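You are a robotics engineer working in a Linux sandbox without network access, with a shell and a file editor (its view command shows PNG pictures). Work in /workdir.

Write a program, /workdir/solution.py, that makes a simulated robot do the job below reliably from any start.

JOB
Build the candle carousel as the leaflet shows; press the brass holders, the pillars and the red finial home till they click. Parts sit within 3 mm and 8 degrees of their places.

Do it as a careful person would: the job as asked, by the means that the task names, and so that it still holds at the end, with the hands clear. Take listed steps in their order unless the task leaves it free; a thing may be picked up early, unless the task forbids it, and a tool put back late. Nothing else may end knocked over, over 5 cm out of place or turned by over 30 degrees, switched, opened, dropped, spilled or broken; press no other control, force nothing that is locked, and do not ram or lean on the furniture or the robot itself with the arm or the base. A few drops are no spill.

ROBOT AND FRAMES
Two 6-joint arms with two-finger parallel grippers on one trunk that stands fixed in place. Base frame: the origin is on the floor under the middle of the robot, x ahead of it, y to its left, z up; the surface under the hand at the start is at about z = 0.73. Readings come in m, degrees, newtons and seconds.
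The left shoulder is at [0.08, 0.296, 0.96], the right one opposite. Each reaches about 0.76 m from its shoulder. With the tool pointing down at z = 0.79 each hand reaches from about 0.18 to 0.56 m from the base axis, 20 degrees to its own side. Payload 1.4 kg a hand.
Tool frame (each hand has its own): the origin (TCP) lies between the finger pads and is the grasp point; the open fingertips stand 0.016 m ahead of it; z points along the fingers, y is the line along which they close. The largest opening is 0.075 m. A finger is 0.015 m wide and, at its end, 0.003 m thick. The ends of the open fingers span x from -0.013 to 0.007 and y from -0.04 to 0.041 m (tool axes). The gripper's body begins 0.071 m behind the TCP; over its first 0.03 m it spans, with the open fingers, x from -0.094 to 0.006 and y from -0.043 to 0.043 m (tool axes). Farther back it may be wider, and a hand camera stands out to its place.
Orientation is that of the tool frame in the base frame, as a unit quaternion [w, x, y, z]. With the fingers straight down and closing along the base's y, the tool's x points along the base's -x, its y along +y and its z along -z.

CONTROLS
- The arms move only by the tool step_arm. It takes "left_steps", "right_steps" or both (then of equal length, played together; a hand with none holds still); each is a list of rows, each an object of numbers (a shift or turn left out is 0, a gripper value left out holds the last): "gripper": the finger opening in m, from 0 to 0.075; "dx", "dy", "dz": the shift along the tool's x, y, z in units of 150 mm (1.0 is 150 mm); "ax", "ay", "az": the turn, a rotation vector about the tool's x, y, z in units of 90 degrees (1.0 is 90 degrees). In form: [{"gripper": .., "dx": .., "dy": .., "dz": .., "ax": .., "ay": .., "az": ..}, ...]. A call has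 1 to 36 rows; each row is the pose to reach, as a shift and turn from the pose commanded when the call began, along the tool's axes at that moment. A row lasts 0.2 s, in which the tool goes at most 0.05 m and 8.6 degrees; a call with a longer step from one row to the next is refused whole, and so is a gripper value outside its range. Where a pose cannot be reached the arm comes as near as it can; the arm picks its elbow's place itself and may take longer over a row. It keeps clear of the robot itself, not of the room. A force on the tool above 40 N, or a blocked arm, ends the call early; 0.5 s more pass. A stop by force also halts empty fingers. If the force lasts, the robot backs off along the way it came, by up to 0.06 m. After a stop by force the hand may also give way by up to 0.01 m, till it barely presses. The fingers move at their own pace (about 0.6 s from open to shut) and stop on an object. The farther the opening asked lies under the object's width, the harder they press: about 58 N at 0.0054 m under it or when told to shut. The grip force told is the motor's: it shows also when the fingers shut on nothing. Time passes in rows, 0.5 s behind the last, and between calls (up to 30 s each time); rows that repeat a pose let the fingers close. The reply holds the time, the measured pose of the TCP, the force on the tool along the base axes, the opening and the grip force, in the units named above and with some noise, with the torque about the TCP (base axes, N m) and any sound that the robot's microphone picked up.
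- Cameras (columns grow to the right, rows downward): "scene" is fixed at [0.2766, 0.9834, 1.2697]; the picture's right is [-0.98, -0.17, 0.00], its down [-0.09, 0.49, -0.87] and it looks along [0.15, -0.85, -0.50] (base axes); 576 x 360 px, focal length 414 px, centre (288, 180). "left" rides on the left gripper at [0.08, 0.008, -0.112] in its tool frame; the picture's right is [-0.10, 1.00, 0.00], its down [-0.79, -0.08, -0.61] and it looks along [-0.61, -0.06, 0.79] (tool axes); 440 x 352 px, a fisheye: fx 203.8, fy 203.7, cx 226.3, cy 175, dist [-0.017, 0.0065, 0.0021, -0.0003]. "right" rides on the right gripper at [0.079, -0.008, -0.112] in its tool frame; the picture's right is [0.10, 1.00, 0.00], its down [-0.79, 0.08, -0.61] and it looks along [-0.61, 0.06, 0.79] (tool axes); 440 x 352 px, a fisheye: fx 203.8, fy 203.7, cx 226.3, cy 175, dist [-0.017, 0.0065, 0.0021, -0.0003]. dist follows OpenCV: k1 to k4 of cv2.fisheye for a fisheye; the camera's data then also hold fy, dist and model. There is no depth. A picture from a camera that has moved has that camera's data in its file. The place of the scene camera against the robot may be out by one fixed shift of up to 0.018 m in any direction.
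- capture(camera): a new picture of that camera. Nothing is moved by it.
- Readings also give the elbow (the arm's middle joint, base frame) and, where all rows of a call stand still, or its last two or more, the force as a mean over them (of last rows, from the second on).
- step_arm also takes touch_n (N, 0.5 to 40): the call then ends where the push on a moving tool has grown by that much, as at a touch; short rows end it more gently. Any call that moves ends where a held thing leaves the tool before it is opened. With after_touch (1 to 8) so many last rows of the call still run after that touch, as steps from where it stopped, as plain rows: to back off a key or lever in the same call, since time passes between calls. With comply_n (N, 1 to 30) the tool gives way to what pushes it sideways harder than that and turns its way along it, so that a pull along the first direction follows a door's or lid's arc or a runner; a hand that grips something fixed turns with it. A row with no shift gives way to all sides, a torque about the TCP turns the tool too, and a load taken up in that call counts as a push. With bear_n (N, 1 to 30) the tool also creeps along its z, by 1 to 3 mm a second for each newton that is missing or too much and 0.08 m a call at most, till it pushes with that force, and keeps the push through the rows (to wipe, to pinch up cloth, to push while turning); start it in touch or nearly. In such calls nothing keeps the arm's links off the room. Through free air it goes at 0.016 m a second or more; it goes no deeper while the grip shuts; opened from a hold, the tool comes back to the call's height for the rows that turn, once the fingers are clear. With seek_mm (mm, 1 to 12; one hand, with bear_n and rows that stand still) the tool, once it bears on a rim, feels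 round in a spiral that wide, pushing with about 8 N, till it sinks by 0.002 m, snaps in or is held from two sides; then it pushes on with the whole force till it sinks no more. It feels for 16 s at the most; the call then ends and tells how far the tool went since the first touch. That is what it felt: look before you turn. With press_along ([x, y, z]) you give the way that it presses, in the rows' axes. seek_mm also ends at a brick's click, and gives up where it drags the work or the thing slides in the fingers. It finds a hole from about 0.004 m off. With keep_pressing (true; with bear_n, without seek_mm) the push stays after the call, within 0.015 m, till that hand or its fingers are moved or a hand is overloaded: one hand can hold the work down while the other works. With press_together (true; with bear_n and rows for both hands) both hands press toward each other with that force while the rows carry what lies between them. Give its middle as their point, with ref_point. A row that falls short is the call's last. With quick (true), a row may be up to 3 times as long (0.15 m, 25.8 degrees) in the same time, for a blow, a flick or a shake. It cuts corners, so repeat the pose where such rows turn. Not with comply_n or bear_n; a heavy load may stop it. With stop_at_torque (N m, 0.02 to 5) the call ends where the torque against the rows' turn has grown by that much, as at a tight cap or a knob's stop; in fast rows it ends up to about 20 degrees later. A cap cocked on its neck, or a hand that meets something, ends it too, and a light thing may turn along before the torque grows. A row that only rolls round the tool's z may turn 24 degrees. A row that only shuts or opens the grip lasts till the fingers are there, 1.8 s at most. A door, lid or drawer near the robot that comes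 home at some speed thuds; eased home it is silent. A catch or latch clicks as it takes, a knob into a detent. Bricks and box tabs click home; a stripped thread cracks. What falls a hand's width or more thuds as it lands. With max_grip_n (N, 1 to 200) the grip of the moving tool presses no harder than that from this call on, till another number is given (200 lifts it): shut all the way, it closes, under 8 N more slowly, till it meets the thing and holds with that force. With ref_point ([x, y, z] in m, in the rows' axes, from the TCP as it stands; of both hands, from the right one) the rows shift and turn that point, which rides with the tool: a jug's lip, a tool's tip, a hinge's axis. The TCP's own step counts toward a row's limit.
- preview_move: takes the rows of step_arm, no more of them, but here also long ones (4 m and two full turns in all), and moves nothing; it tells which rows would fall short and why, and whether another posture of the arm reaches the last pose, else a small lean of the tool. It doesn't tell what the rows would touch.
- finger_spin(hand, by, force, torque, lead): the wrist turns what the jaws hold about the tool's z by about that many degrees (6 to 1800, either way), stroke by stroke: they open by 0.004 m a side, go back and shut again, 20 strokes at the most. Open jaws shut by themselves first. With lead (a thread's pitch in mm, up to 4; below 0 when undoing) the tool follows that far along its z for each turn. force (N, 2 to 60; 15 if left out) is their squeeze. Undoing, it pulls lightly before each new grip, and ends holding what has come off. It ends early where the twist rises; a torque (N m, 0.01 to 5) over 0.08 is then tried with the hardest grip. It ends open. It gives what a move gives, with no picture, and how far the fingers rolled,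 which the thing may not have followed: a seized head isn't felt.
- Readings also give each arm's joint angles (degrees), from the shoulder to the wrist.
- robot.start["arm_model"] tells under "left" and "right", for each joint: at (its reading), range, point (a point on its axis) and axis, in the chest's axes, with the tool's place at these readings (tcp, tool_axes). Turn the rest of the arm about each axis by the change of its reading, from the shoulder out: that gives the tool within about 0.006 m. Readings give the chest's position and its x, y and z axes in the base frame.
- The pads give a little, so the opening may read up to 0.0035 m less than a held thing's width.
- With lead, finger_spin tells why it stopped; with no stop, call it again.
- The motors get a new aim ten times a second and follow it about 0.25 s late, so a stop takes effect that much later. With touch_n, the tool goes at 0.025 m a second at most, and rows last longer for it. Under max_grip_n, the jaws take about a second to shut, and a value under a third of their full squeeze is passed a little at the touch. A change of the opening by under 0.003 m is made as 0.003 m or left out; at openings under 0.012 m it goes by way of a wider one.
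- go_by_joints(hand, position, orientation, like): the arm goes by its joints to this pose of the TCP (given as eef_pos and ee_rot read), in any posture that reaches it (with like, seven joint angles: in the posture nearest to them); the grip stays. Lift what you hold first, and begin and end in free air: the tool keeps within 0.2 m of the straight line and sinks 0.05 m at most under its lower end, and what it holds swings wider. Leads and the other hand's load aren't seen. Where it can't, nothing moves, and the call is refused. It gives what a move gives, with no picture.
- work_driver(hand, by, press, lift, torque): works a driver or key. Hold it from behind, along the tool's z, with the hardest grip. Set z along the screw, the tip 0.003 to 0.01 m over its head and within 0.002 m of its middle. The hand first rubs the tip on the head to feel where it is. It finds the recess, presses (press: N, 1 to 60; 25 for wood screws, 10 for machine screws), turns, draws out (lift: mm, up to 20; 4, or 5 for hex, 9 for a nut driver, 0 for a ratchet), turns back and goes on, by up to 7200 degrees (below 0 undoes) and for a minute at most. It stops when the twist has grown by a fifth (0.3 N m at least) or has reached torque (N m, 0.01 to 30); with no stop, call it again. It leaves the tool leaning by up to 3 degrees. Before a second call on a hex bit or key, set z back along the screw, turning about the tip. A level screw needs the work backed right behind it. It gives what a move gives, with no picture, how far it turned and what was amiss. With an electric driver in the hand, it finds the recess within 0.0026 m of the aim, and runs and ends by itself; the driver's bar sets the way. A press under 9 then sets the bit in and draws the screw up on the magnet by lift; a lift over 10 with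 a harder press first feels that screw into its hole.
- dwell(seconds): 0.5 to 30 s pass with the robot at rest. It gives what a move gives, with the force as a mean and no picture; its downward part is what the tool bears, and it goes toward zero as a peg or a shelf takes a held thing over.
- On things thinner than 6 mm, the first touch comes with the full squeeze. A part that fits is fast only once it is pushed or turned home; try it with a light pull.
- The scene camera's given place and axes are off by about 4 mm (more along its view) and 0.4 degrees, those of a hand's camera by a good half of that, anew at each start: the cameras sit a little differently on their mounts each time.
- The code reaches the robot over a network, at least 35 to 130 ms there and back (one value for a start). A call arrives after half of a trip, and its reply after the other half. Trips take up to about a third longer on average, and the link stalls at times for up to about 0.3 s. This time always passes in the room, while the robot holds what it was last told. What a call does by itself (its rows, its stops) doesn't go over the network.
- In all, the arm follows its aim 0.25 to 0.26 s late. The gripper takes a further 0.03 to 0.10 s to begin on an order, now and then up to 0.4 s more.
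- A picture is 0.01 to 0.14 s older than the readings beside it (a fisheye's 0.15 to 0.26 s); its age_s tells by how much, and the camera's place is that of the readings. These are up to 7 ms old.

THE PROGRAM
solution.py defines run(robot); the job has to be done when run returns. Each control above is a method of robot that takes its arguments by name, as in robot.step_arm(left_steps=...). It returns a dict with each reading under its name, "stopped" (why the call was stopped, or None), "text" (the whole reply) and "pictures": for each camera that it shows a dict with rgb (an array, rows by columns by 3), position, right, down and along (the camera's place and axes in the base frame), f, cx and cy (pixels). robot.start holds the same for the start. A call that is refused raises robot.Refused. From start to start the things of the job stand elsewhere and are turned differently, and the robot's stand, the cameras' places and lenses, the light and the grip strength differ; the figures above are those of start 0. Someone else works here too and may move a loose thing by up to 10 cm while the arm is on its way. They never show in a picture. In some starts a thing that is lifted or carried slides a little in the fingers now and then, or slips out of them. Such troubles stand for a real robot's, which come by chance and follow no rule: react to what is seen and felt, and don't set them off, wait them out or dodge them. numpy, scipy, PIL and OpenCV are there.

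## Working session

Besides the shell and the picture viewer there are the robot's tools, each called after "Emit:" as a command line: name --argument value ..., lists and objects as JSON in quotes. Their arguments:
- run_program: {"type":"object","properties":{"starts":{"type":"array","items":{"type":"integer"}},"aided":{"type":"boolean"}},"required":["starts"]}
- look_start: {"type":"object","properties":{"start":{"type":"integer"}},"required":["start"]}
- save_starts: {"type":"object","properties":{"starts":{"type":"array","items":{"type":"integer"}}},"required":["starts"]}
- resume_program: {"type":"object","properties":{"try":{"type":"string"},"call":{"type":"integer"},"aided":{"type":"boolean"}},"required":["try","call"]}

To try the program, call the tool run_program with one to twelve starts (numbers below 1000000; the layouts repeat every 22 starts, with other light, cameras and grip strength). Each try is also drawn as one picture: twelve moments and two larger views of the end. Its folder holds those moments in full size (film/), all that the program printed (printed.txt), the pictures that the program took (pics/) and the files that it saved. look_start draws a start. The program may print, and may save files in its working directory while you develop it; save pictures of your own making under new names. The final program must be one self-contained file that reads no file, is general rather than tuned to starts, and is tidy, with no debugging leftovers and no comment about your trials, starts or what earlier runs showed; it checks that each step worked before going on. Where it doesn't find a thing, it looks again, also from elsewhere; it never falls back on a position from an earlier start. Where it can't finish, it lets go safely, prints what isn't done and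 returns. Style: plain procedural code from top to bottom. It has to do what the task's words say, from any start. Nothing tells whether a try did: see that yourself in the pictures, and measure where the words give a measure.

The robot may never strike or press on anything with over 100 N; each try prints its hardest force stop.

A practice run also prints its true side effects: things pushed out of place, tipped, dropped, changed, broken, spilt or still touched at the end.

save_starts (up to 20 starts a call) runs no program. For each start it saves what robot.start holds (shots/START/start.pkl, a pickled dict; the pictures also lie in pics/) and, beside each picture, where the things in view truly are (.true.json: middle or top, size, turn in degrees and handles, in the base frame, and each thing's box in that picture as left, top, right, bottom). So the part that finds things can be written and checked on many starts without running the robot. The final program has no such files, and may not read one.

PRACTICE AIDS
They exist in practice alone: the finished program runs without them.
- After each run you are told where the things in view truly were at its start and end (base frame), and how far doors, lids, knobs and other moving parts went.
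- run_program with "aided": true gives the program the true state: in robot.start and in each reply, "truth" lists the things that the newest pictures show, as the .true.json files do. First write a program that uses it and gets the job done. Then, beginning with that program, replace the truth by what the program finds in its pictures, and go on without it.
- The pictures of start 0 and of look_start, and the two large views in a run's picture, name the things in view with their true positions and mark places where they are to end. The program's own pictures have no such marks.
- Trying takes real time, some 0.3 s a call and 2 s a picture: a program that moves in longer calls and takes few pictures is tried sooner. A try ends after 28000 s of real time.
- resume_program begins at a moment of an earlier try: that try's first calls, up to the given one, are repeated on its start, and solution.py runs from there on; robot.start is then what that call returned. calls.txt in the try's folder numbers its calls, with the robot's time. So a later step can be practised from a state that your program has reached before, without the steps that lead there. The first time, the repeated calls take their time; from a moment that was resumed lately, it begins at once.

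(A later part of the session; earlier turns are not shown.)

Emit:
run_program --starts '[44,48,49,52,53,54,56,59,60,61,64,65]'

```text
start 44: the program ran to its end; ended at 1871 s after 1044 calls; force stops 0; side effects: none; picture: runs/029_start44/film.png
truly, at the start (base frame, m): carousel base middle [0.475, 0.17, 0.757], turned -90.0 degrees; small candle middle [0.33, 0.0, 0.774], turned -90.0 degrees; small candle middle [0.33, -0.06, 0.774], turned -90.0 degrees; small candle middle [0.33, -0.12, 0.774], turned -90.0 degrees; small candle middle [0.33, -0.18, 0.774], turned -90.0 degrees; white turntable middle [0.518, -0.279, 0.812], turned 79.0 degrees; wooden fir middle [0.299, -0.228, 0.772], turned -99.0 degrees; wooden fir middle [0.299, 0.035, 0.772], turned -96.0 degrees; wooden fir middle [0.454, -0.022, 0.772], turned -139.0 degrees; red crossbar middle [0.593, -0.07, 0.759], turned -90.0 degrees; fan wheel middle [0.519, 0.483, 0.757], turned 85.0 degrees; turned pillar middle [0.5, 0.005, 0.815], turned -90.0 degrees; turned pillar middle [0.5, -0.06, 0.815], turned -90.0 degrees; brass candle holder middle [0.291, 0.3, 0.756], turned 52.0 degrees; brass candle holder middle [0.273, 0.51, 0.743], turned -113.0 degrees; brass candle holder middle [0.287, 0.247, 0.756], turned -108.0 degrees
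truly, at the end (base frame, m): carousel base middle [0.475, 0.17, 0.757], turned -90.0 degrees; small candle middle [0.536, 0.23, 0.799], turned -80.0 degrees; small candle middle [0.535, 0.109, 0.799], turned -52.0 degrees; small candle middle [0.414, 0.231, 0.799], turned -39.0 degrees; small candle middle [0.414, 0.11, 0.799], turned -109.0 degrees; white turntable middle [0.475, 0.17, 0.841], turned -88.0 degrees; wooden fir middle [0.445, 0.169, 0.804], turned 90.0 degrees; wooden fir middle [0.49, 0.197, 0.804], turned 54.0 degrees; wooden fir middle [0.491, 0.144, 0.804], turned 7.0 degrees; red crossbar middle [0.476, 0.171, 0.883], turned -90.0 degrees; fan wheel middle [0.476, 0.17, 0.909], turned 44.0 degrees; turned pillar middle [0.476, 0.236, 0.821], turned -87.0 degrees; turned pillar middle [0.475, 0.104, 0.821], turned -90.0 degrees; brass candle holder middle [0.536, 0.109, 0.768], turned 140.0 degrees; brass candle holder middle [0.415, 0.231, 0.768], turned -17.0 degrees; brass candle holder middle [0.537, 0.231, 0.768], turned 172.0 degrees
seated 17 of 17; robot time 1871 cpu 220 wall 2858

start 48: the program ran to its end; ended at 2036 s after 1107 calls; force stops 0; side effects: none; picture: runs/029_start48/film.png
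truly, at the start (base frame, m): carousel base middle [0.425, 0.17, 0.757], turned -90.0 degrees; small candle middle [0.28, 0.0, 0.774], turned -90.0 degrees; small candle middle [0.28, -0.06, 0.774], turned -90.0 degrees; small candle middle [0.28, -0.12, 0.774], turned -90.0 degrees; small candle middle [0.28, -0.18, 0.774], turned -90.0 degrees; white turntable middle [0.475, -0.289, 0.812], turned 79.0 degrees; wooden fir middle [0.243, 0.118, 0.772], turned -27.0 degrees; wooden fir middle [0.328, -0.109, 0.772], turned 75.0 degrees; wooden fir middle [0.348, 0.06, 0.754], turned 177.0 degrees; red crossbar middle [0.543, -0.07, 0.759], turned -90.0 degrees; fan wheel middle [0.472, 0.424, 0.757], turned -179.0 degrees; turned pillar middle [0.45, 0.005, 0.815], turned -90.0 degrees; turned pillar middle [0.45, -0.06, 0.815], turned -90.0 degrees; brass candle holder middle [0.223, 0.382, 0.743], turned -143.0 degrees; brass candle holder middle [0.34, 0.606, 0.744], turned 158.0 degrees; brass candle holder middle [0.249, 0.543, 0.756], turned 130.0 degrees
truly, at the end (base frame, m): carousel base middle [0.424, 0.171, 0.757], turned -90.0 degrees; small candle middle [0.484, 0.232, 0.799], turned -51.0 degrees; small candle middle [0.485, 0.11, 0.798], turned -41.0 degrees; small candle middle [0.363, 0.231, 0.799], turned 125.0 degrees; small candle middle [0.363, 0.11, 0.799], turned 75.0 degrees; white turntable middle [0.424, 0.171, 0.841], turned -85.0 degrees; wooden fir middle [0.442, 0.145, 0.804], turned -37.0 degrees; wooden fir middle [0.393, 0.168, 0.804], turned 135.0 degrees; wooden fir middle [0.437, 0.199, 0.804], turned 19.0 degrees; red crossbar middle [0.425, 0.172, 0.883], turned -90.0 degrees; fan wheel middle [0.424, 0.171, 0.909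], turned 134.0 degrees; turned pillar middle [0.424, 0.237, 0.821], turned -100.0 degrees; turned pillar middle [0.424, 0.105, 0.821], turned -76.0 degrees; brass candle holder middle [0.363, 0.232, 0.768], turned 13.0 degrees; brass candle holder middle [0.363, 0.11, 0.768], turned 109.0 degrees; brass candle holder middle [0.485, 0.232, 0.768], turned 46.0 degrees
seated 17 of 17; robot time 2036 cpu 283 wall 3145

start 49: the program ran to its end; ended at 1682 s after 932 calls; force stops 0; side effects: none; picture: runs/029_start49/film.png
truly, at the start (base frame, m): carousel base middle [0.575, 0.02, 0.757], turned -90.0 degrees; small candle middle [0.43, -0.15, 0.774], turned -90.0 degrees; small candle middle [0.43, -0.21, 0.774], turned -90.0 degrees; small candle middle [0.43, -0.27, 0.774], turned -90.0 degrees; small candle middle [0.43, -0.33, 0.774], turned -90.0 degrees; white turntable middle [0.6, -0.31, 0.837], turned -90.0 degrees; wooden fir middle [0.555, -0.193, 0.755], turned -90.0 degrees; wooden fir middle [0.423, -0.038, 0.772], turned -32.0 degrees; wooden fir middle [0.386, -0.293, 0.772], turned 151.0 degrees; red crossbar middle [0.693, -0.22, 0.759], turned -90.0 degrees; fan wheel middle [0.604, 0.345, 0.757], turned -174.0 degrees; turned pillar middle [0.6, -0.145, 0.815], turned -90.0 degrees; turned pillar middle [0.6, -0.21, 0.815], turned -90.0 degrees; brass candle holder middle [0.406, 0.231, 0.756], turned 107.0 degrees; brass candle holder middle [0.468, 0.256, 0.755], turned 72.0 degrees; brass candle holder middle [0.395, 0.303, 0.756], turned 2.0 degrees
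truly, at the end (base frame, m): carousel base middle [0.575, 0.019, 0.757], turned -90.0 degrees; small candle middle [0.635, -0.042, 0.799], turned 14.0 degrees; small candle middle [0.635, 0.08, 0.799], turned -111.0 degrees; small candle middle [0.513, -0.043, 0.799], turned -41.0 degrees; small candle middle [0.513, 0.08, 0.799], turned -121.0 degrees; white turntable middle [0.571, 0.018, 0.841], turned 35.0 degrees; wooden fir middle [0.541, 0.016, 0.803], turned -15.0 degrees; wooden fir middle [0.591, -0.007, 0.805], turned 89.0 degrees; wooden fir middle [0.586, 0.047, 0.805], turned 96.0 degrees; red crossbar middle [0.665, -0.222, 0.756], turned -72.0 degrees; fan wheel middle [0.604, 0.345, 0.757], turned -174.0 degrees; turned pillar middle [0.575, 0.085, 0.821], turned -82.0 degrees; turned pillar middle [0.575, -0.047, 0.821], turned -71.0 degrees; brass candle holder middle [0.513, -0.042, 0.768], turned 66.0 degrees; brass candle holder middle [0.514, 0.08, 0.768], turned 67.0 degrees; brass candle holder middle [0.636, 0.08, 0.768], turned 35.0 degrees
Not done: the crossbar step and those after it.
seated 14 of 17; robot time 1682 cpu 235 wall 2569

start 52: the program ran to its end; ended at 1848 s after 1020 calls; force stops 0; side effects: none; picture: runs/029_start52/film.png
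truly, at the start (base frame, m): carousel base middle [0.575, 0.07, 0.757], turned -90.0 degrees; small candle middle [0.43, -0.1, 0.774], turned -90.0 degrees; small candle middle [0.43, -0.16, 0.774], turned -90.0 degrees; small candle middle [0.43, -0.22, 0.774], turned -90.0 degrees; small candle middle [0.43, -0.28, 0.774], turned -90.0 degrees; white turntable middle [0.6, -0.26, 0.837], turned -90.0 degrees; wooden fir middle [0.47, -0.247, 0.772], turned 75.0 degrees; wooden fir middle [0.476, -0.086, 0.772], turned -75.0 degrees; wooden fir middle [0.406, -0.038, 0.772], turned -53.0 degrees; red crossbar middle [0.693, -0.17, 0.759], turned -90.0 degrees; fan wheel middle [0.598, 0.397, 0.757], turned 3.0 degrees; turned pillar middle [0.6, -0.095, 0.815], turned -90.0 degrees; turned pillar middle [0.6, -0.16, 0.815], turned -90.0 degrees; brass candle holder middle [0.411, 0.404, 0.755], turned -1.0 degrees; brass candle holder middle [0.52, 0.233, 0.756], turned 129.0 degrees; brass candle holder middle [0.573, 0.265, 0.756], turned -2.0 degrees
truly, at the end (base frame, m): carousel base middle [0.574, 0.069, 0.757], turned -89.0 degrees; small candle middle [0.634, 0.131, 0.799], turned -140.0 degrees; small candle middle [0.636, 0.009, 0.798], turned 13.0 degrees; small candle middle [0.514, 0.007, 0.799], turned -88.0 degrees; small candle middle [0.512, 0.129, 0.799], turned -110.0 degrees; white turntable middle [0.574, 0.069, 0.841], turned 33.0 degrees; wooden fir middle [0.543, 0.068, 0.804], turned 131.0 degrees; wooden fir middle [0.588, 0.097, 0.804], turned 173.0 degrees; wooden fir middle [0.59, 0.043, 0.804], turned 59.0 degrees; red crossbar middle [0.575, 0.068, 0.883], turned -89.0 degrees; fan wheel middle [0.574, 0.069, 0.909], turned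 -77.0 degrees; turned pillar middle [0.574, 0.135, 0.821], turned -17.0 degrees; turned pillar middle [0.575, 0.003, 0.821], turned -70.0 degrees; brass candle holder middle [0.514, 0.007, 0.768], turned 69.0 degrees; brass candle holder middle [0.635, 0.131, 0.768], turned 157.0 degrees; brass candle holder middle [0.513, 0.129, 0.768], turned -18.0 degrees
seated 17 of 17; robot time 1848 cpu 180 wall 2851

start 53: the program ran to its end; ended at 2902 s after 1659 calls; force stops 0; side effects: none; picture: runs/029_start53/film.png
truly, at the start (base frame, m): carousel base middle [0.475, 0.17, 0.757], turned -90.0 degrees; small candle middle [0.33, 0.0, 0.774], turned -90.0 degrees; small candle middle [0.33, -0.06, 0.774], turned -90.0 degrees; small candle middle [0.33, -0.12, 0.774], turned -90.0 degrees; small candle middle [0.33, -0.18, 0.774], turned -90.0 degrees; white turntable middle [0.571, -0.229, 0.835], turned 164.0 degrees; wooden fir middle [0.294, -0.129, 0.772], turned -95.0 degrees; wooden fir middle [0.413, -0.197, 0.772], turned 98.0 degrees; wooden fir middle [0.338, 0.084, 0.772], turned -178.0 degrees; red crossbar middle [0.593, -0.07, 0.759], turned -90.0 degrees; fan wheel middle [0.51, 0.44, 0.757], turned -90.0 degrees; turned pillar middle [0.5, 0.005, 0.815], turned -90.0 degrees; turned pillar middle [0.5, -0.06, 0.815], turned -90.0 degrees; brass candle holder middle [0.371, 0.511, 0.756], turned 114.0 degrees; brass candle holder middle [0.257, 0.186, 0.744], turned 75.0 degrees; brass candle holder middle [0.289, 0.357, 0.756], turned -29.0 degrees
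truly, at the end (base frame, m): carousel base middle [0.475, 0.17, 0.757], turned -90.0 degrees; small candle middle [0.536, 0.109, 0.799], turned -50.0 degrees; small candle middle [0.535, 0.231, 0.799], turned -50.0 degrees; small candle middle [0.413, 0.108, 0.799], turned -34.0 degrees; small candle middle [0.414, 0.231, 0.799], turned -111.0 degrees; white turntable middle [0.471, 0.173, 0.841], turned 25.0 degrees; wooden fir middle [0.485, 0.143, 0.806], turned 57.0 degrees; wooden fir middle [0.463, 0.213, 0.792], turned 122.0 degrees; wooden fir middle [0.529, 0.208, 0.774], turned -88.0 degrees; red crossbar middle [0.431, 0.175, 0.792], turned -89.0 degrees; fan wheel middle [0.51, 0.44, 0.757], turned -90.0 degrees; turned pillar middle [0.474, 0.104, 0.821], turned -113.0 degrees; turned pillar middle [0.475, 0.236, 0.821], turned -20.0 degrees; brass candle holder middle [0.414, 0.109, 0.768], turned 169.0 degrees; brass candle holder middle [0.414, 0.231, 0.768], turned -35.0 degrees; brass candle holder middle [0.536, 0.231, 0.768], turned 51.0 degrees
Not done: the crossbar step and those after it.
seated 14 of 17; robot time 2902 cpu 304 wall 3648

start 54: the program ran to its end; ended at 2432 s after 1439 calls; force stops 0; side effects: none; picture: runs/029_start54/film.png
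truly, at the start (base frame, m): carousel base middle [0.525, 0.02, 0.757], turned -90.0 degrees; small candle middle [0.38, -0.15, 0.774], turned -90.0 degrees; small candle middle [0.38, -0.21, 0.774], turned -90.0 degrees; small candle middle [0.38, -0.27, 0.774], turned -90.0 degrees; small candle middle [0.38, -0.33, 0.774], turned -90.0 degrees; white turntable middle [0.55, -0.31, 0.837], turned -90.0 degrees; wooden fir middle [0.346, 0.041, 0.772], turned -118.0 degrees; wooden fir middle [0.341, -0.345, 0.772], turned -37.0 degrees; wooden fir middle [0.517, -0.238, 0.753], turned 53.0 degrees; red crossbar middle [0.643, -0.22, 0.759], turned -90.0 degrees; fan wheel middle [0.588, 0.37, 0.757], turned 172.0 degrees; turned pillar middle [0.55, -0.145, 0.815], turned -90.0 degrees; turned pillar middle [0.55, -0.21, 0.815], turned -90.0 degrees; brass candle holder middle [0.426, 0.346, 0.755], turned -86.0 degrees; brass candle holder middle [0.339, 0.102, 0.756], turned 134.0 degrees; brass candle holder middle [0.353, 0.227, 0.755], turned 110.0 degrees
truly, at the end (base frame, m): carousel base middle [0.523, 0.017, 0.757], turned -89.0 degrees; small candle middle [0.585, -0.043, 0.799], turned 14.0 degrees; small candle middle [0.582, 0.08, 0.799], turned -101.0 degrees; small candle middle [0.46, 0.076, 0.799], turned 42.0 degrees; small candle middle [0.464, -0.046, 0.799], turned 122.0 degrees; white turntable middle [0.52, 0.017, 0.841], turned -8.0 degrees; wooden fir middle [0.517, -0.013, 0.804], turned 147.0 degrees; wooden fir middle [0.549, 0.029, 0.805], turned 137.0 degrees; wooden fir middle [0.497, 0.036, 0.803], turned 175.0 degrees; red crossbar middle [0.517, 0.017, 0.891], turned -84.0 degrees; fan wheel middle [0.588, 0.37, 0.757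], turned 172.0 degrees; turned pillar middle [0.521, 0.083, 0.821], turned -68.0 degrees; turned pillar middle [0.525, -0.049, 0.821], turned -70.0 degrees; brass candle holder middle [0.582, 0.08, 0.768], turned -92.0 degrees; brass candle holder middle [0.586, -0.042, 0.768], turned 78.0 degrees; brass candle holder middle [0.464, -0.045, 0.768], turned -177.0 degrees
Not done: the crossbar step and those after it.
seated 14 of 17; robot time 2432 cpu 260 wall 3546

start 56: the program ran to its end; ended at 2049 s after 1167 calls; force stops 0; side effects: none; picture: runs/029_start56/film.png
truly, at the start (base frame, m): carousel base middle [0.525, 0.17, 0.757], turned -90.0 degrees; small candle middle [0.38, 0.0, 0.774], turned -90.0 degrees; small candle middle [0.38, -0.06, 0.774], turned -90.0 degrees; small candle middle [0.38, -0.12, 0.774], turned -90.0 degrees; small candle middle [0.38, -0.18, 0.774], turned -90.0 degrees; white turntable middle [0.554, -0.286, 0.812], turned 123.0 degrees; wooden fir middle [0.384, 0.119, 0.772], turned 9.0 degrees; wooden fir middle [0.54, -0.109, 0.772], turned -4.0 degrees; wooden fir middle [0.458, -0.15, 0.772], turned 3.0 degrees; red crossbar middle [0.643, -0.07, 0.759], turned -90.0 degrees; fan wheel middle [0.56, 0.44, 0.757], turned -90.0 degrees; turned pillar middle [0.55, 0.005, 0.815], turned -90.0 degrees; turned pillar middle [0.55, -0.06, 0.815], turned -90.0 degrees; brass candle holder middle [0.453, 0.568, 0.756], turned 108.0 degrees; brass candle holder middle [0.323, 0.503, 0.743], turned -85.0 degrees; brass candle holder middle [0.418, 0.404, 0.755], turned 56.0 degrees
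truly, at the end (base frame, m): carousel base middle [0.524, 0.17, 0.757], turned -90.0 degrees; small candle middle [0.586, 0.109, 0.798], turned -69.0 degrees; small candle middle [0.585, 0.231, 0.799], turned -39.0 degrees; small candle middle [0.463, 0.109, 0.799], turned -119.0 degrees; small candle middle [0.463, 0.23, 0.798], turned -98.0 degrees; white turntable middle [0.524, 0.17, 0.841], turned 30.0 degrees; wooden fir middle [0.493, 0.169, 0.804], turned 9.0 degrees; wooden fir middle [0.539, 0.143, 0.804], turned -167.0 degrees; wooden fir middle [0.539, 0.197, 0.804], turned -27.0 degrees; red crossbar middle [0.525, 0.169, 0.883], turned -90.0 degrees; fan wheel middle [0.525, 0.169, 0.909], turned -128.0 degrees; turned pillar middle [0.524, 0.104, 0.821], turned -77.0 degrees; turned pillar middle [0.524, 0.236, 0.821], turned -20.0 degrees; brass candle holder middle [0.463, 0.108, 0.768], turned 152.0 degrees; brass candle holder middle [0.463, 0.23, 0.767], turned 180.0 degrees; brass candle holder middle [0.585, 0.109, 0.767], turned 20.0 degrees
seated 17 of 17; robot time 2049 cpu 212 wall 3119

start 59: the program ran to its end; ended at 2731 s after 1552 calls; force stops 0; side effects: none; picture: runs/029_start59/film.png
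truly, at the start (base frame, m): carousel base middle [0.525, 0.12, 0.757], turned -90.0 degrees; small candle middle [0.38, -0.05, 0.774], turned -90.0 degrees; small candle middle [0.38, -0.11, 0.774], turned -90.0 degrees; small candle middle [0.38, -0.17, 0.774], turned -90.0 degrees; small candle middle [0.38, -0.23, 0.774], turned -90.0 degrees; white turntable middle [0.565, -0.288, 0.823], turned 77.0 degrees; wooden fir middle [0.5, -0.112, 0.772], turned -14.0 degrees; wooden fir middle [0.347, -0.016, 0.772], turned -175.0 degrees; wooden fir middle [0.513, -0.068, 0.772], turned -76.0 degrees; red crossbar middle [0.643, -0.12, 0.759], turned -90.0 degrees; fan wheel middle [0.555, 0.432, 0.757], turned 111.0 degrees; turned pillar middle [0.55, -0.045, 0.815], turned -90.0 degrees; turned pillar middle [0.55, -0.11, 0.815], turned -90.0 degrees; brass candle holder middle [0.36, 0.235, 0.756], turned 173.0 degrees; brass candle holder middle [0.341, 0.519, 0.756], turned 52.0 degrees; brass candle holder middle [0.323, 0.299, 0.743], turned 138.0 degrees
truly, at the end (base frame, m): carousel base middle [0.524, 0.116, 0.757], turned -90.0 degrees; small candle middle [0.584, 0.177, 0.798], turned -52.0 degrees; small candle middle [0.463, 0.055, 0.799], turned -119.0 degrees; small candle middle [0.462, 0.177, 0.799], turned -100.0 degrees; small candle middle [0.585, 0.055, 0.799], turned -89.0 degrees; white turntable middle [0.524, 0.116, 0.841], turned -99.0 degrees; wooden fir middle [0.494, 0.12, 0.804], turned 118.0 degrees; wooden fir middle [0.535, 0.087, 0.804], turned -1.0 degrees; wooden fir middle [0.505, 0.15, 0.793], turned -178.0 degrees; red crossbar middle [0.525, 0.115, 0.883], turned -90.0 degrees; fan wheel middle [0.524, 0.116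, 0.909], turned 70.0 degrees; turned pillar middle [0.524, 0.182, 0.821], turned -37.0 degrees; turned pillar middle [0.524, 0.05, 0.821], turned -69.0 degrees; brass candle holder middle [0.585, 0.177, 0.767], turned 91.0 degrees; brass candle holder middle [0.585, 0.055, 0.768], turned 53.0 degrees; brass candle holder middle [0.463, 0.055, 0.768], turned -169.0 degrees
seated 17 of 17; robot time 2731 cpu 358 wall 4246

start 60: the program ran to its end; ended at 1773 s after 1009 calls; force stops 0; side effects: none; picture: runs/029_start60/film.png
truly, at the start (base frame, m): carousel base middle [0.475, 0.17, 0.757], turned -90.0 degrees; small candle middle [0.33, 0.0, 0.774], turned -90.0 degrees; small candle middle [0.33, -0.06, 0.774], turned -90.0 degrees; small candle middle [0.33, -0.12, 0.774], turned -90.0 degrees; small candle middle [0.33, -0.18, 0.774], turned -90.0 degrees; white turntable middle [0.5, -0.16, 0.837], turned -90.0 degrees; wooden fir middle [0.293, -0.066, 0.772], turned -79.0 degrees; wooden fir middle [0.431, -0.059, 0.772], turned 127.0 degrees; wooden fir middle [0.286, -0.179, 0.772], turned -66.0 degrees; red crossbar middle [0.593, -0.07, 0.759], turned -90.0 degrees; fan wheel middle [0.51, 0.44, 0.757], turned -90.0 degrees; turned pillar middle [0.5, 0.005, 0.815], turned -90.0 degrees; turned pillar middle [0.5, -0.06, 0.815], turned -90.0 degrees; brass candle holder middle [0.408, 0.595, 0.744], turned 50.0 degrees; brass candle holder middle [0.272, 0.372, 0.743], turned -138.0 degrees; brass candle holder middle [0.337, 0.561, 0.756], turned 140.0 degrees
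truly, at the end (base frame, m): carousel base middle [0.476, 0.17, 0.757], turned -90.0 degrees; small candle middle [0.33, 0.0, 0.774], turned -90.0 degrees; white turntable middle [0.5, -0.16, 0.837], turned -90.0 degrees; red crossbar middle [0.593, -0.07, 0.759], turned -90.0 degrees; fan wheel middle [0.51, 0.44, 0.757], turned -90.0 degrees; turned pillar middle [0.5, 0.005, 0.815], turned -90.0 degrees; brass candle holder middle [0.415, 0.231, 0.768], turned 164.0 degrees; brass candle holder middle [0.536, 0.109, 0.768], turned -27.0 degrees; brass candle holder middle [0.506, 0.308, 0.755], turned -32.0 degrees; brass candle holder middle [0.537, 0.23, 0.768], turned -47.0 degrees; carousel board middle [0.455, 0.17, 0.75], turned -90.0 degrees; carousel leaflet middle [0.772, 0.247, 0.863], turned -96.0 degrees
Not done: the holder step and those after it.
seated 3 of 17; robot time 1773 cpu 213 wall 2138

start 61: the program ran to its end; ended at 1491 s after 786 calls; force stops 0; side effects: none; picture: runs/029_start61/film.png
truly, at the start (base frame, m): carousel base middle [0.525, 0.12, 0.757], turned -90.0 degrees; small candle middle [0.38, -0.05, 0.774], turned -90.0 degrees; small candle middle [0.38, -0.11, 0.774], turned -90.0 degrees; small candle middle [0.38, -0.17, 0.774], turned -90.0 degrees; small candle middle [0.38, -0.23, 0.774], turned -90.0 degrees; white turntable middle [0.605, -0.341, 0.812], turned 142.0 degrees; wooden fir middle [0.502, -0.078, 0.772], turned 131.0 degrees; wooden fir middle [0.44, -0.267, 0.772], turned 42.0 degrees; wooden fir middle [0.375, -0.275, 0.772], turned -15.0 degrees; red crossbar middle [0.643, -0.12, 0.759], turned -90.0 degrees; fan wheel middle [0.574, 0.465, 0.757], turned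 64.0 degrees; turned pillar middle [0.55, -0.045, 0.815], turned -90.0 degrees; turned pillar middle [0.55, -0.11, 0.815], turned -90.0 degrees; brass candle holder middle [0.362, 0.451, 0.755], turned -46.0 degrees; brass candle holder middle [0.352, 0.519, 0.756], turned 127.0 degrees; brass candle holder middle [0.365, 0.19, 0.756], turned -44.0 degrees
truly, at the end (base frame, m): carousel base middle [0.525, 0.12, 0.757], turned -90.0 degrees; small candle middle [0.38, -0.05, 0.774], turned -90.0 degrees; small candle middle [0.38, -0.11, 0.774], turned -90.0 degrees; small candle middle [0.38, -0.17, 0.774], turned -90.0 degrees; small candle middle [0.38, -0.23, 0.774], turned -90.0 degrees; white turntable middle [0.526, 0.124, 0.841], turned 15.0 degrees; wooden fir middle [0.547, 0.144, 0.803], turned 62.0 degrees; wooden fir middle [0.518, 0.159, 0.792], turned -55.0 degrees; wooden fir middle [0.533, 0.093, 0.806], turned 58.0 degrees; red crossbar middle [0.643, -0.12, 0.759], turned -90.0 degrees; fan wheel middle [0.574, 0.465, 0.757], turned 64.0 degrees; turned pillar middle [0.525, 0.186, 0.821], turned -40.0 degrees; turned pillar middle [0.524, 0.054, 0.821], turned -70.0 degrees; brass candle holder middle [0.464, 0.182, 0.768], turned -57.0 degrees; brass candle holder middle [0.585, 0.059, 0.768], turned 123.0 degrees; brass candle holder middle [0.586, 0.181, 0.768], turned -112.0 degrees
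Not done: the fir step and those after it.
seated 9 of 17; robot time 1491 cpu 221 wall 2356

start 64: the program ran to its end; ended at 2115 s after 1279 calls; force stops 0; side effects: none; picture: runs/029_start64/film.png
truly, at the start (base frame, m): carousel base middle [0.525, 0.07, 0.757], turned -90.0 degrees; small candle middle [0.38, -0.1, 0.774], turned -90.0 degrees; small candle middle [0.38, -0.16, 0.774], turned -90.0 degrees; small candle middle [0.38, -0.22, 0.774], turned -90.0 degrees; small candle middle [0.38, -0.28, 0.774], turned -90.0 degrees; white turntable middle [0.55, -0.26, 0.837], turned -90.0 degrees; wooden fir middle [0.422, -0.068, 0.772], turned -100.0 degrees; wooden fir middle [0.325, -0.065, 0.76], turned 0.0 degrees; wooden fir middle [0.374, 0.08, 0.772], turned -61.0 degrees; red crossbar middle [0.643, -0.17, 0.759], turned -90.0 degrees; fan wheel middle [0.56, 0.34, 0.757], turned -90.0 degrees; turned pillar middle [0.55, -0.095, 0.815], turned -90.0 degrees; turned pillar middle [0.55, -0.16, 0.815], turned -90.0 degrees; brass candle holder middle [0.339, 0.361, 0.756], turned -70.0 degrees; brass candle holder middle [0.449, 0.483, 0.743], turned -20.0 degrees; brass candle holder middle [0.36, 0.199, 0.756], turned 150.0 degrees
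truly, at the end (base frame, m): carousel base middle [0.537, 0.084, 0.757], turned -100.0 degrees; small candle middle [0.487, 0.155, 0.799], turned -45.0 degrees; small candle middle [0.607, 0.134, 0.799], turned -139.0 degrees; small candle middle [0.587, 0.014, 0.799], turned 26.0 degrees; small candle middle [0.467, 0.035, 0.798], turned -89.0 degrees; white turntable middle [0.538, 0.084, 0.841], turned 54.0 degrees; wooden fir middle [0.51, 0.071, 0.804], turned 4.0 degrees; wooden fir middle [0.541, 0.115, 0.804], turned -72.0 degrees; wooden fir middle [0.563, 0.066, 0.804], turned 76.0 degrees; red crossbar middle [0.538, 0.085, 0.883], turned -100.0 degrees; fan wheel middle [0.539, 0.084, 0.909], turned -125.0 degrees; turned pillar middle [0.549, 0.149, 0.821], turned -89.0 degrees; turned pillar middle [0.526, 0.019, 0.821], turned -68.0 degrees; brass candle holder middle [0.587, 0.014, 0.768], turned -56.0 degrees; brass candle holder middle [0.488, 0.155, 0.768], turned -165.0 degrees; brass candle holder middle [0.467, 0.035, 0.767], turned -43.0 degrees
seated 17 of 17; robot time 2115 cpu 213 wall 3747

start 65: the program ran to its end; ended at 3044 s after 1829 calls; force stops 0; side effects: carousel fir0 on the floor; picture: runs/029_start65/film.png
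truly, at the start (base frame, m): carousel base middle [0.475, 0.07, 0.757], turned -90.0 degrees; small candle middle [0.33, -0.1, 0.774], turned -90.0 degrees; small candle middle [0.33, -0.16, 0.774], turned -90.0 degrees; small candle middle [0.33, -0.22, 0.774], turned -90.0 degrees; small candle middle [0.33, -0.28, 0.774], turned -90.0 degrees; white turntable middle [0.538, -0.378, 0.812], turned -75.0 degrees; wooden fir middle [0.299, -0.326, 0.772], turned -161.0 degrees; wooden fir middle [0.322, 0.033, 0.772], turned 141.0 degrees; wooden fir middle [0.29, -0.019, 0.772], turned -18.0 degrees; red crossbar middle [0.593, -0.17, 0.759], turned -90.0 degrees; fan wheel middle [0.51, 0.34, 0.757], turned -90.0 degrees; turned pillar middle [0.5, -0.095, 0.815], turned -90.0 degrees; turned pillar middle [0.5, -0.16, 0.815], turned -90.0 degrees; brass candle holder middle [0.371, 0.408, 0.755], turned -52.0 degrees; brass candle holder middle [0.368, 0.33, 0.755], turned 67.0 degrees; brass candle holder middle [0.421, 0.501, 0.744], turned 3.0 degrees
truly, at the end (base frame, m): carousel base middle [0.475, 0.07, 0.757], turned -90.0 degrees; small candle middle [0.33, -0.1, 0.774], turned -90.0 degrees; small candle middle [0.33, -0.16, 0.774], turned -90.0 degrees; small candle middle [0.33, -0.22, 0.774], turned -90.0 degrees; small candle middle [0.33, -0.28, 0.774], turned -90.0 degrees; white turntable middle [0.477, 0.073, 0.841], turned 161.0 degrees; wooden fir middle [0.497, 0.048, 0.805], turned 119.0 degrees; wooden fir middle [0.486, 0.101, 0.803], turned 73.0 degrees; red crossbar middle [0.593, -0.17, 0.759], turned -90.0 degrees; fan wheel middle [0.51, 0.34, 0.757], turned -90.0 degrees; turned pillar middle [0.475, 0.136, 0.821], turned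 -21.0 degrees; turned pillar middle [0.475, 0.004, 0.821], turned -79.0 degrees; brass candle holder middle [0.536, 0.009, 0.768], turned -68.0 degrees; brass candle holder middle [0.536, 0.131, 0.768], turned 46.0 degrees; brass candle holder middle [0.414, 0.131, 0.768], turned -15.0 degrees; brass candle holder middle [0.414, 0.009, 0.768], turned 68.0 degrees
Not done: the fir step and those after it.
seated 9 of 17; robot time 3044 cpu 181 wall 3164
```

```bash
cd /workdir && cat tmp/tr.sh; grep -n "CROSSBAR" runs/029_start49/trace.txt | head -3; awk '/CROSSBAR/{f=1} f' runs/029_start49/trace.txt | cut -c1-220 | head -120
```

```text
#!/bin/bash
# tr.sh RUN from to
f=$(ls -d /workdir/runs/$1* | head -1)/trace.txt
sed -E "s/\"(left|right) joints allow[^\"]*\",? ?//" $f | grep -v 'None \[\] F' | sed -n "${2:-1},${3:-100000}p" | tr -s ' ' | cut -c1-${4:-150}
306:1432/208 CROSSBAR crossbar [  0   0 135] cost 2.4
315:1473/212 CROSSBAR crossbar [  0   0 135] cost inf
319:1487/213 CROSSBAR crossbar [  0   0 135] cost 7.0
1432/208 CROSSBAR crossbar [  0   0 135] cost 2.4
1432/208   plan crossbar [ 118. -240.   12.] t0 h0 cost 2.4 right lean 8/-30 at [ -3. -69.  11.]
1448/209    examine crossbar 1 lead 0.96 t0:0.72+0.48
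1456/210    look right fit 0.35 innov [ 0.3  1.7 -0.4  0.  -0.   0.1] base [ 0.  0. -0.]
1456/210   at crossbar share 0.65 cover 0.31 [ 0.2  0.2 -0.3  0.   0.2  0.2] miss [ 2.11 -6.16 -2.86]
1460/210   MISSED crossbar 0.0105
1461/210 LOST crossbar [ 118. -240.   12.] t0 h-3
1473/212    examine crossbar 2 lead 0.98 t0:0.64+0.68
1473/212 == call 858 crossbar
1473/212 CROSSBAR crossbar [  0   0 135] cost inf
1473/212   no plan crossbar [  99. -240.    0.] t0 h129
1487/213    examine crossbar 1 lead 0.53 t1:0.35+0.36
1487/213 == call 862 crossbar
1487/213 CROSSBAR crossbar [  0   0 135] cost 7.0
1487/213   plan crossbar [ 116. -238.    2.] t1 h-123 cost 7.0 right lean -8/-12 at [-1. 69. 11.]
1500/214    examine crossbar 1 lead 0.66 t0:0.48+0.38
1500/214   plan crossbar [  91. -242.    1.] t0 h-83 cost inf None 
1500/214 == call 866 crossbar
1500/214 CROSSBAR crossbar [  0   0 135] cost inf
1500/214   no plan crossbar [  91. -242.    1.] t0 h-83
1516/215    examine crossbar 1 lead 0.59 t1:0.38+0.43
1516/215 == call 870 crossbar
1516/215 CROSSBAR crossbar [  0   0 135] cost 9.4
1516/215   plan crossbar [ 109. -246.    1.] t1 h-175 cost 9.4 right lean -8/-12 at [-1. 69. 11.]
1531/216    examine crossbar 1 lead 0.56 t0:0.42+0.27
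1531/216   plan crossbar [  91. -242.    1.] t0 h-162 cost inf None 
1531/216 == call 874 crossbar
1531/216 CROSSBAR crossbar [  0   0 135] cost inf
1531/216   no plan crossbar [  91. -242.    1.] t0 h-162
1545/217    examine crossbar 1 lead 0.73 t2:0.40+0.67
1545/217 == call 878 crossbar
1545/217 CROSSBAR crossbar [  0   0 135] cost inf
1545/217   no plan crossbar [ 105. -226.    1.] t2 h143
1559/218    examine crossbar 2 lead 0.69 t0:0.38+0.62 t1:0.36+0.62
1559/218 == call 882 crossbar
1559/218 CROSSBAR crossbar [  0   0 135] cost 9.3
1559/218   plan crossbar [  99. -239.    2.] t0 h90 cost 9.3 right lean 0/-18 at [-2. 68. 11.]
1574/219 LOST crossbar [  99. -239.    2.] t0 h90
1585/221    examine crossbar 2 lead 0.97 t0:0.63+0.68
1585/221 == call 894 crossbar
1585/221 CROSSBAR crossbar [  0   0 135] cost inf
1585/221   no plan crossbar [  99. -240.    1.] t0 h87
1601/222    examine crossbar 1 lead 0.53 t1:0.30+0.47
1601/222 == call 898 crossbar
1601/222 CROSSBAR crossbar [  0   0 135] cost 15.1
1601/222   plan crossbar [ 115. -233.    1.] t1 h-62 cost 15.1 right lean -8/-12 at [-1. 69. 11.]
1614/223    examine crossbar 1 lead 0.70 t0:0.50+0.40
1614/223   plan crossbar [  91. -242.    1.] t0 h-82 cost inf None 
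1614/223 == call 902 crossbar
1614/223 CROSSBAR crossbar [  0   0 135] cost inf
1614/223   no plan crossbar [  91. -242.    1.] t0 h-82
1628/224 LOST crossbar [  91. -242.    1.] t0 h-82
1639/226    examine crossbar 2 lead 1.01 t0:0.66+0.70
1639/226 == call 914 crossbar
1639/226 CROSSBAR crossbar [  0   0 135] cost inf
1639/226   no plan crossbar [  99. -240.    0.] t0 h153
1653/227    examine crossbar 3 lead 0.63 t0:0.44+0.38 t1:0.44+0.37
1653/227 == call 918 crossbar
1653/227 CROSSBAR crossbar [  0   0 135] cost inf
1653/227   no plan crossbar [  99. -240.    1.] t0 h-75
1666/228 LOST crossbar [  99. -240.    1.] t0 h-75
1677/230    examine crossbar 2 lead 0.96 t0:0.63+0.66
```

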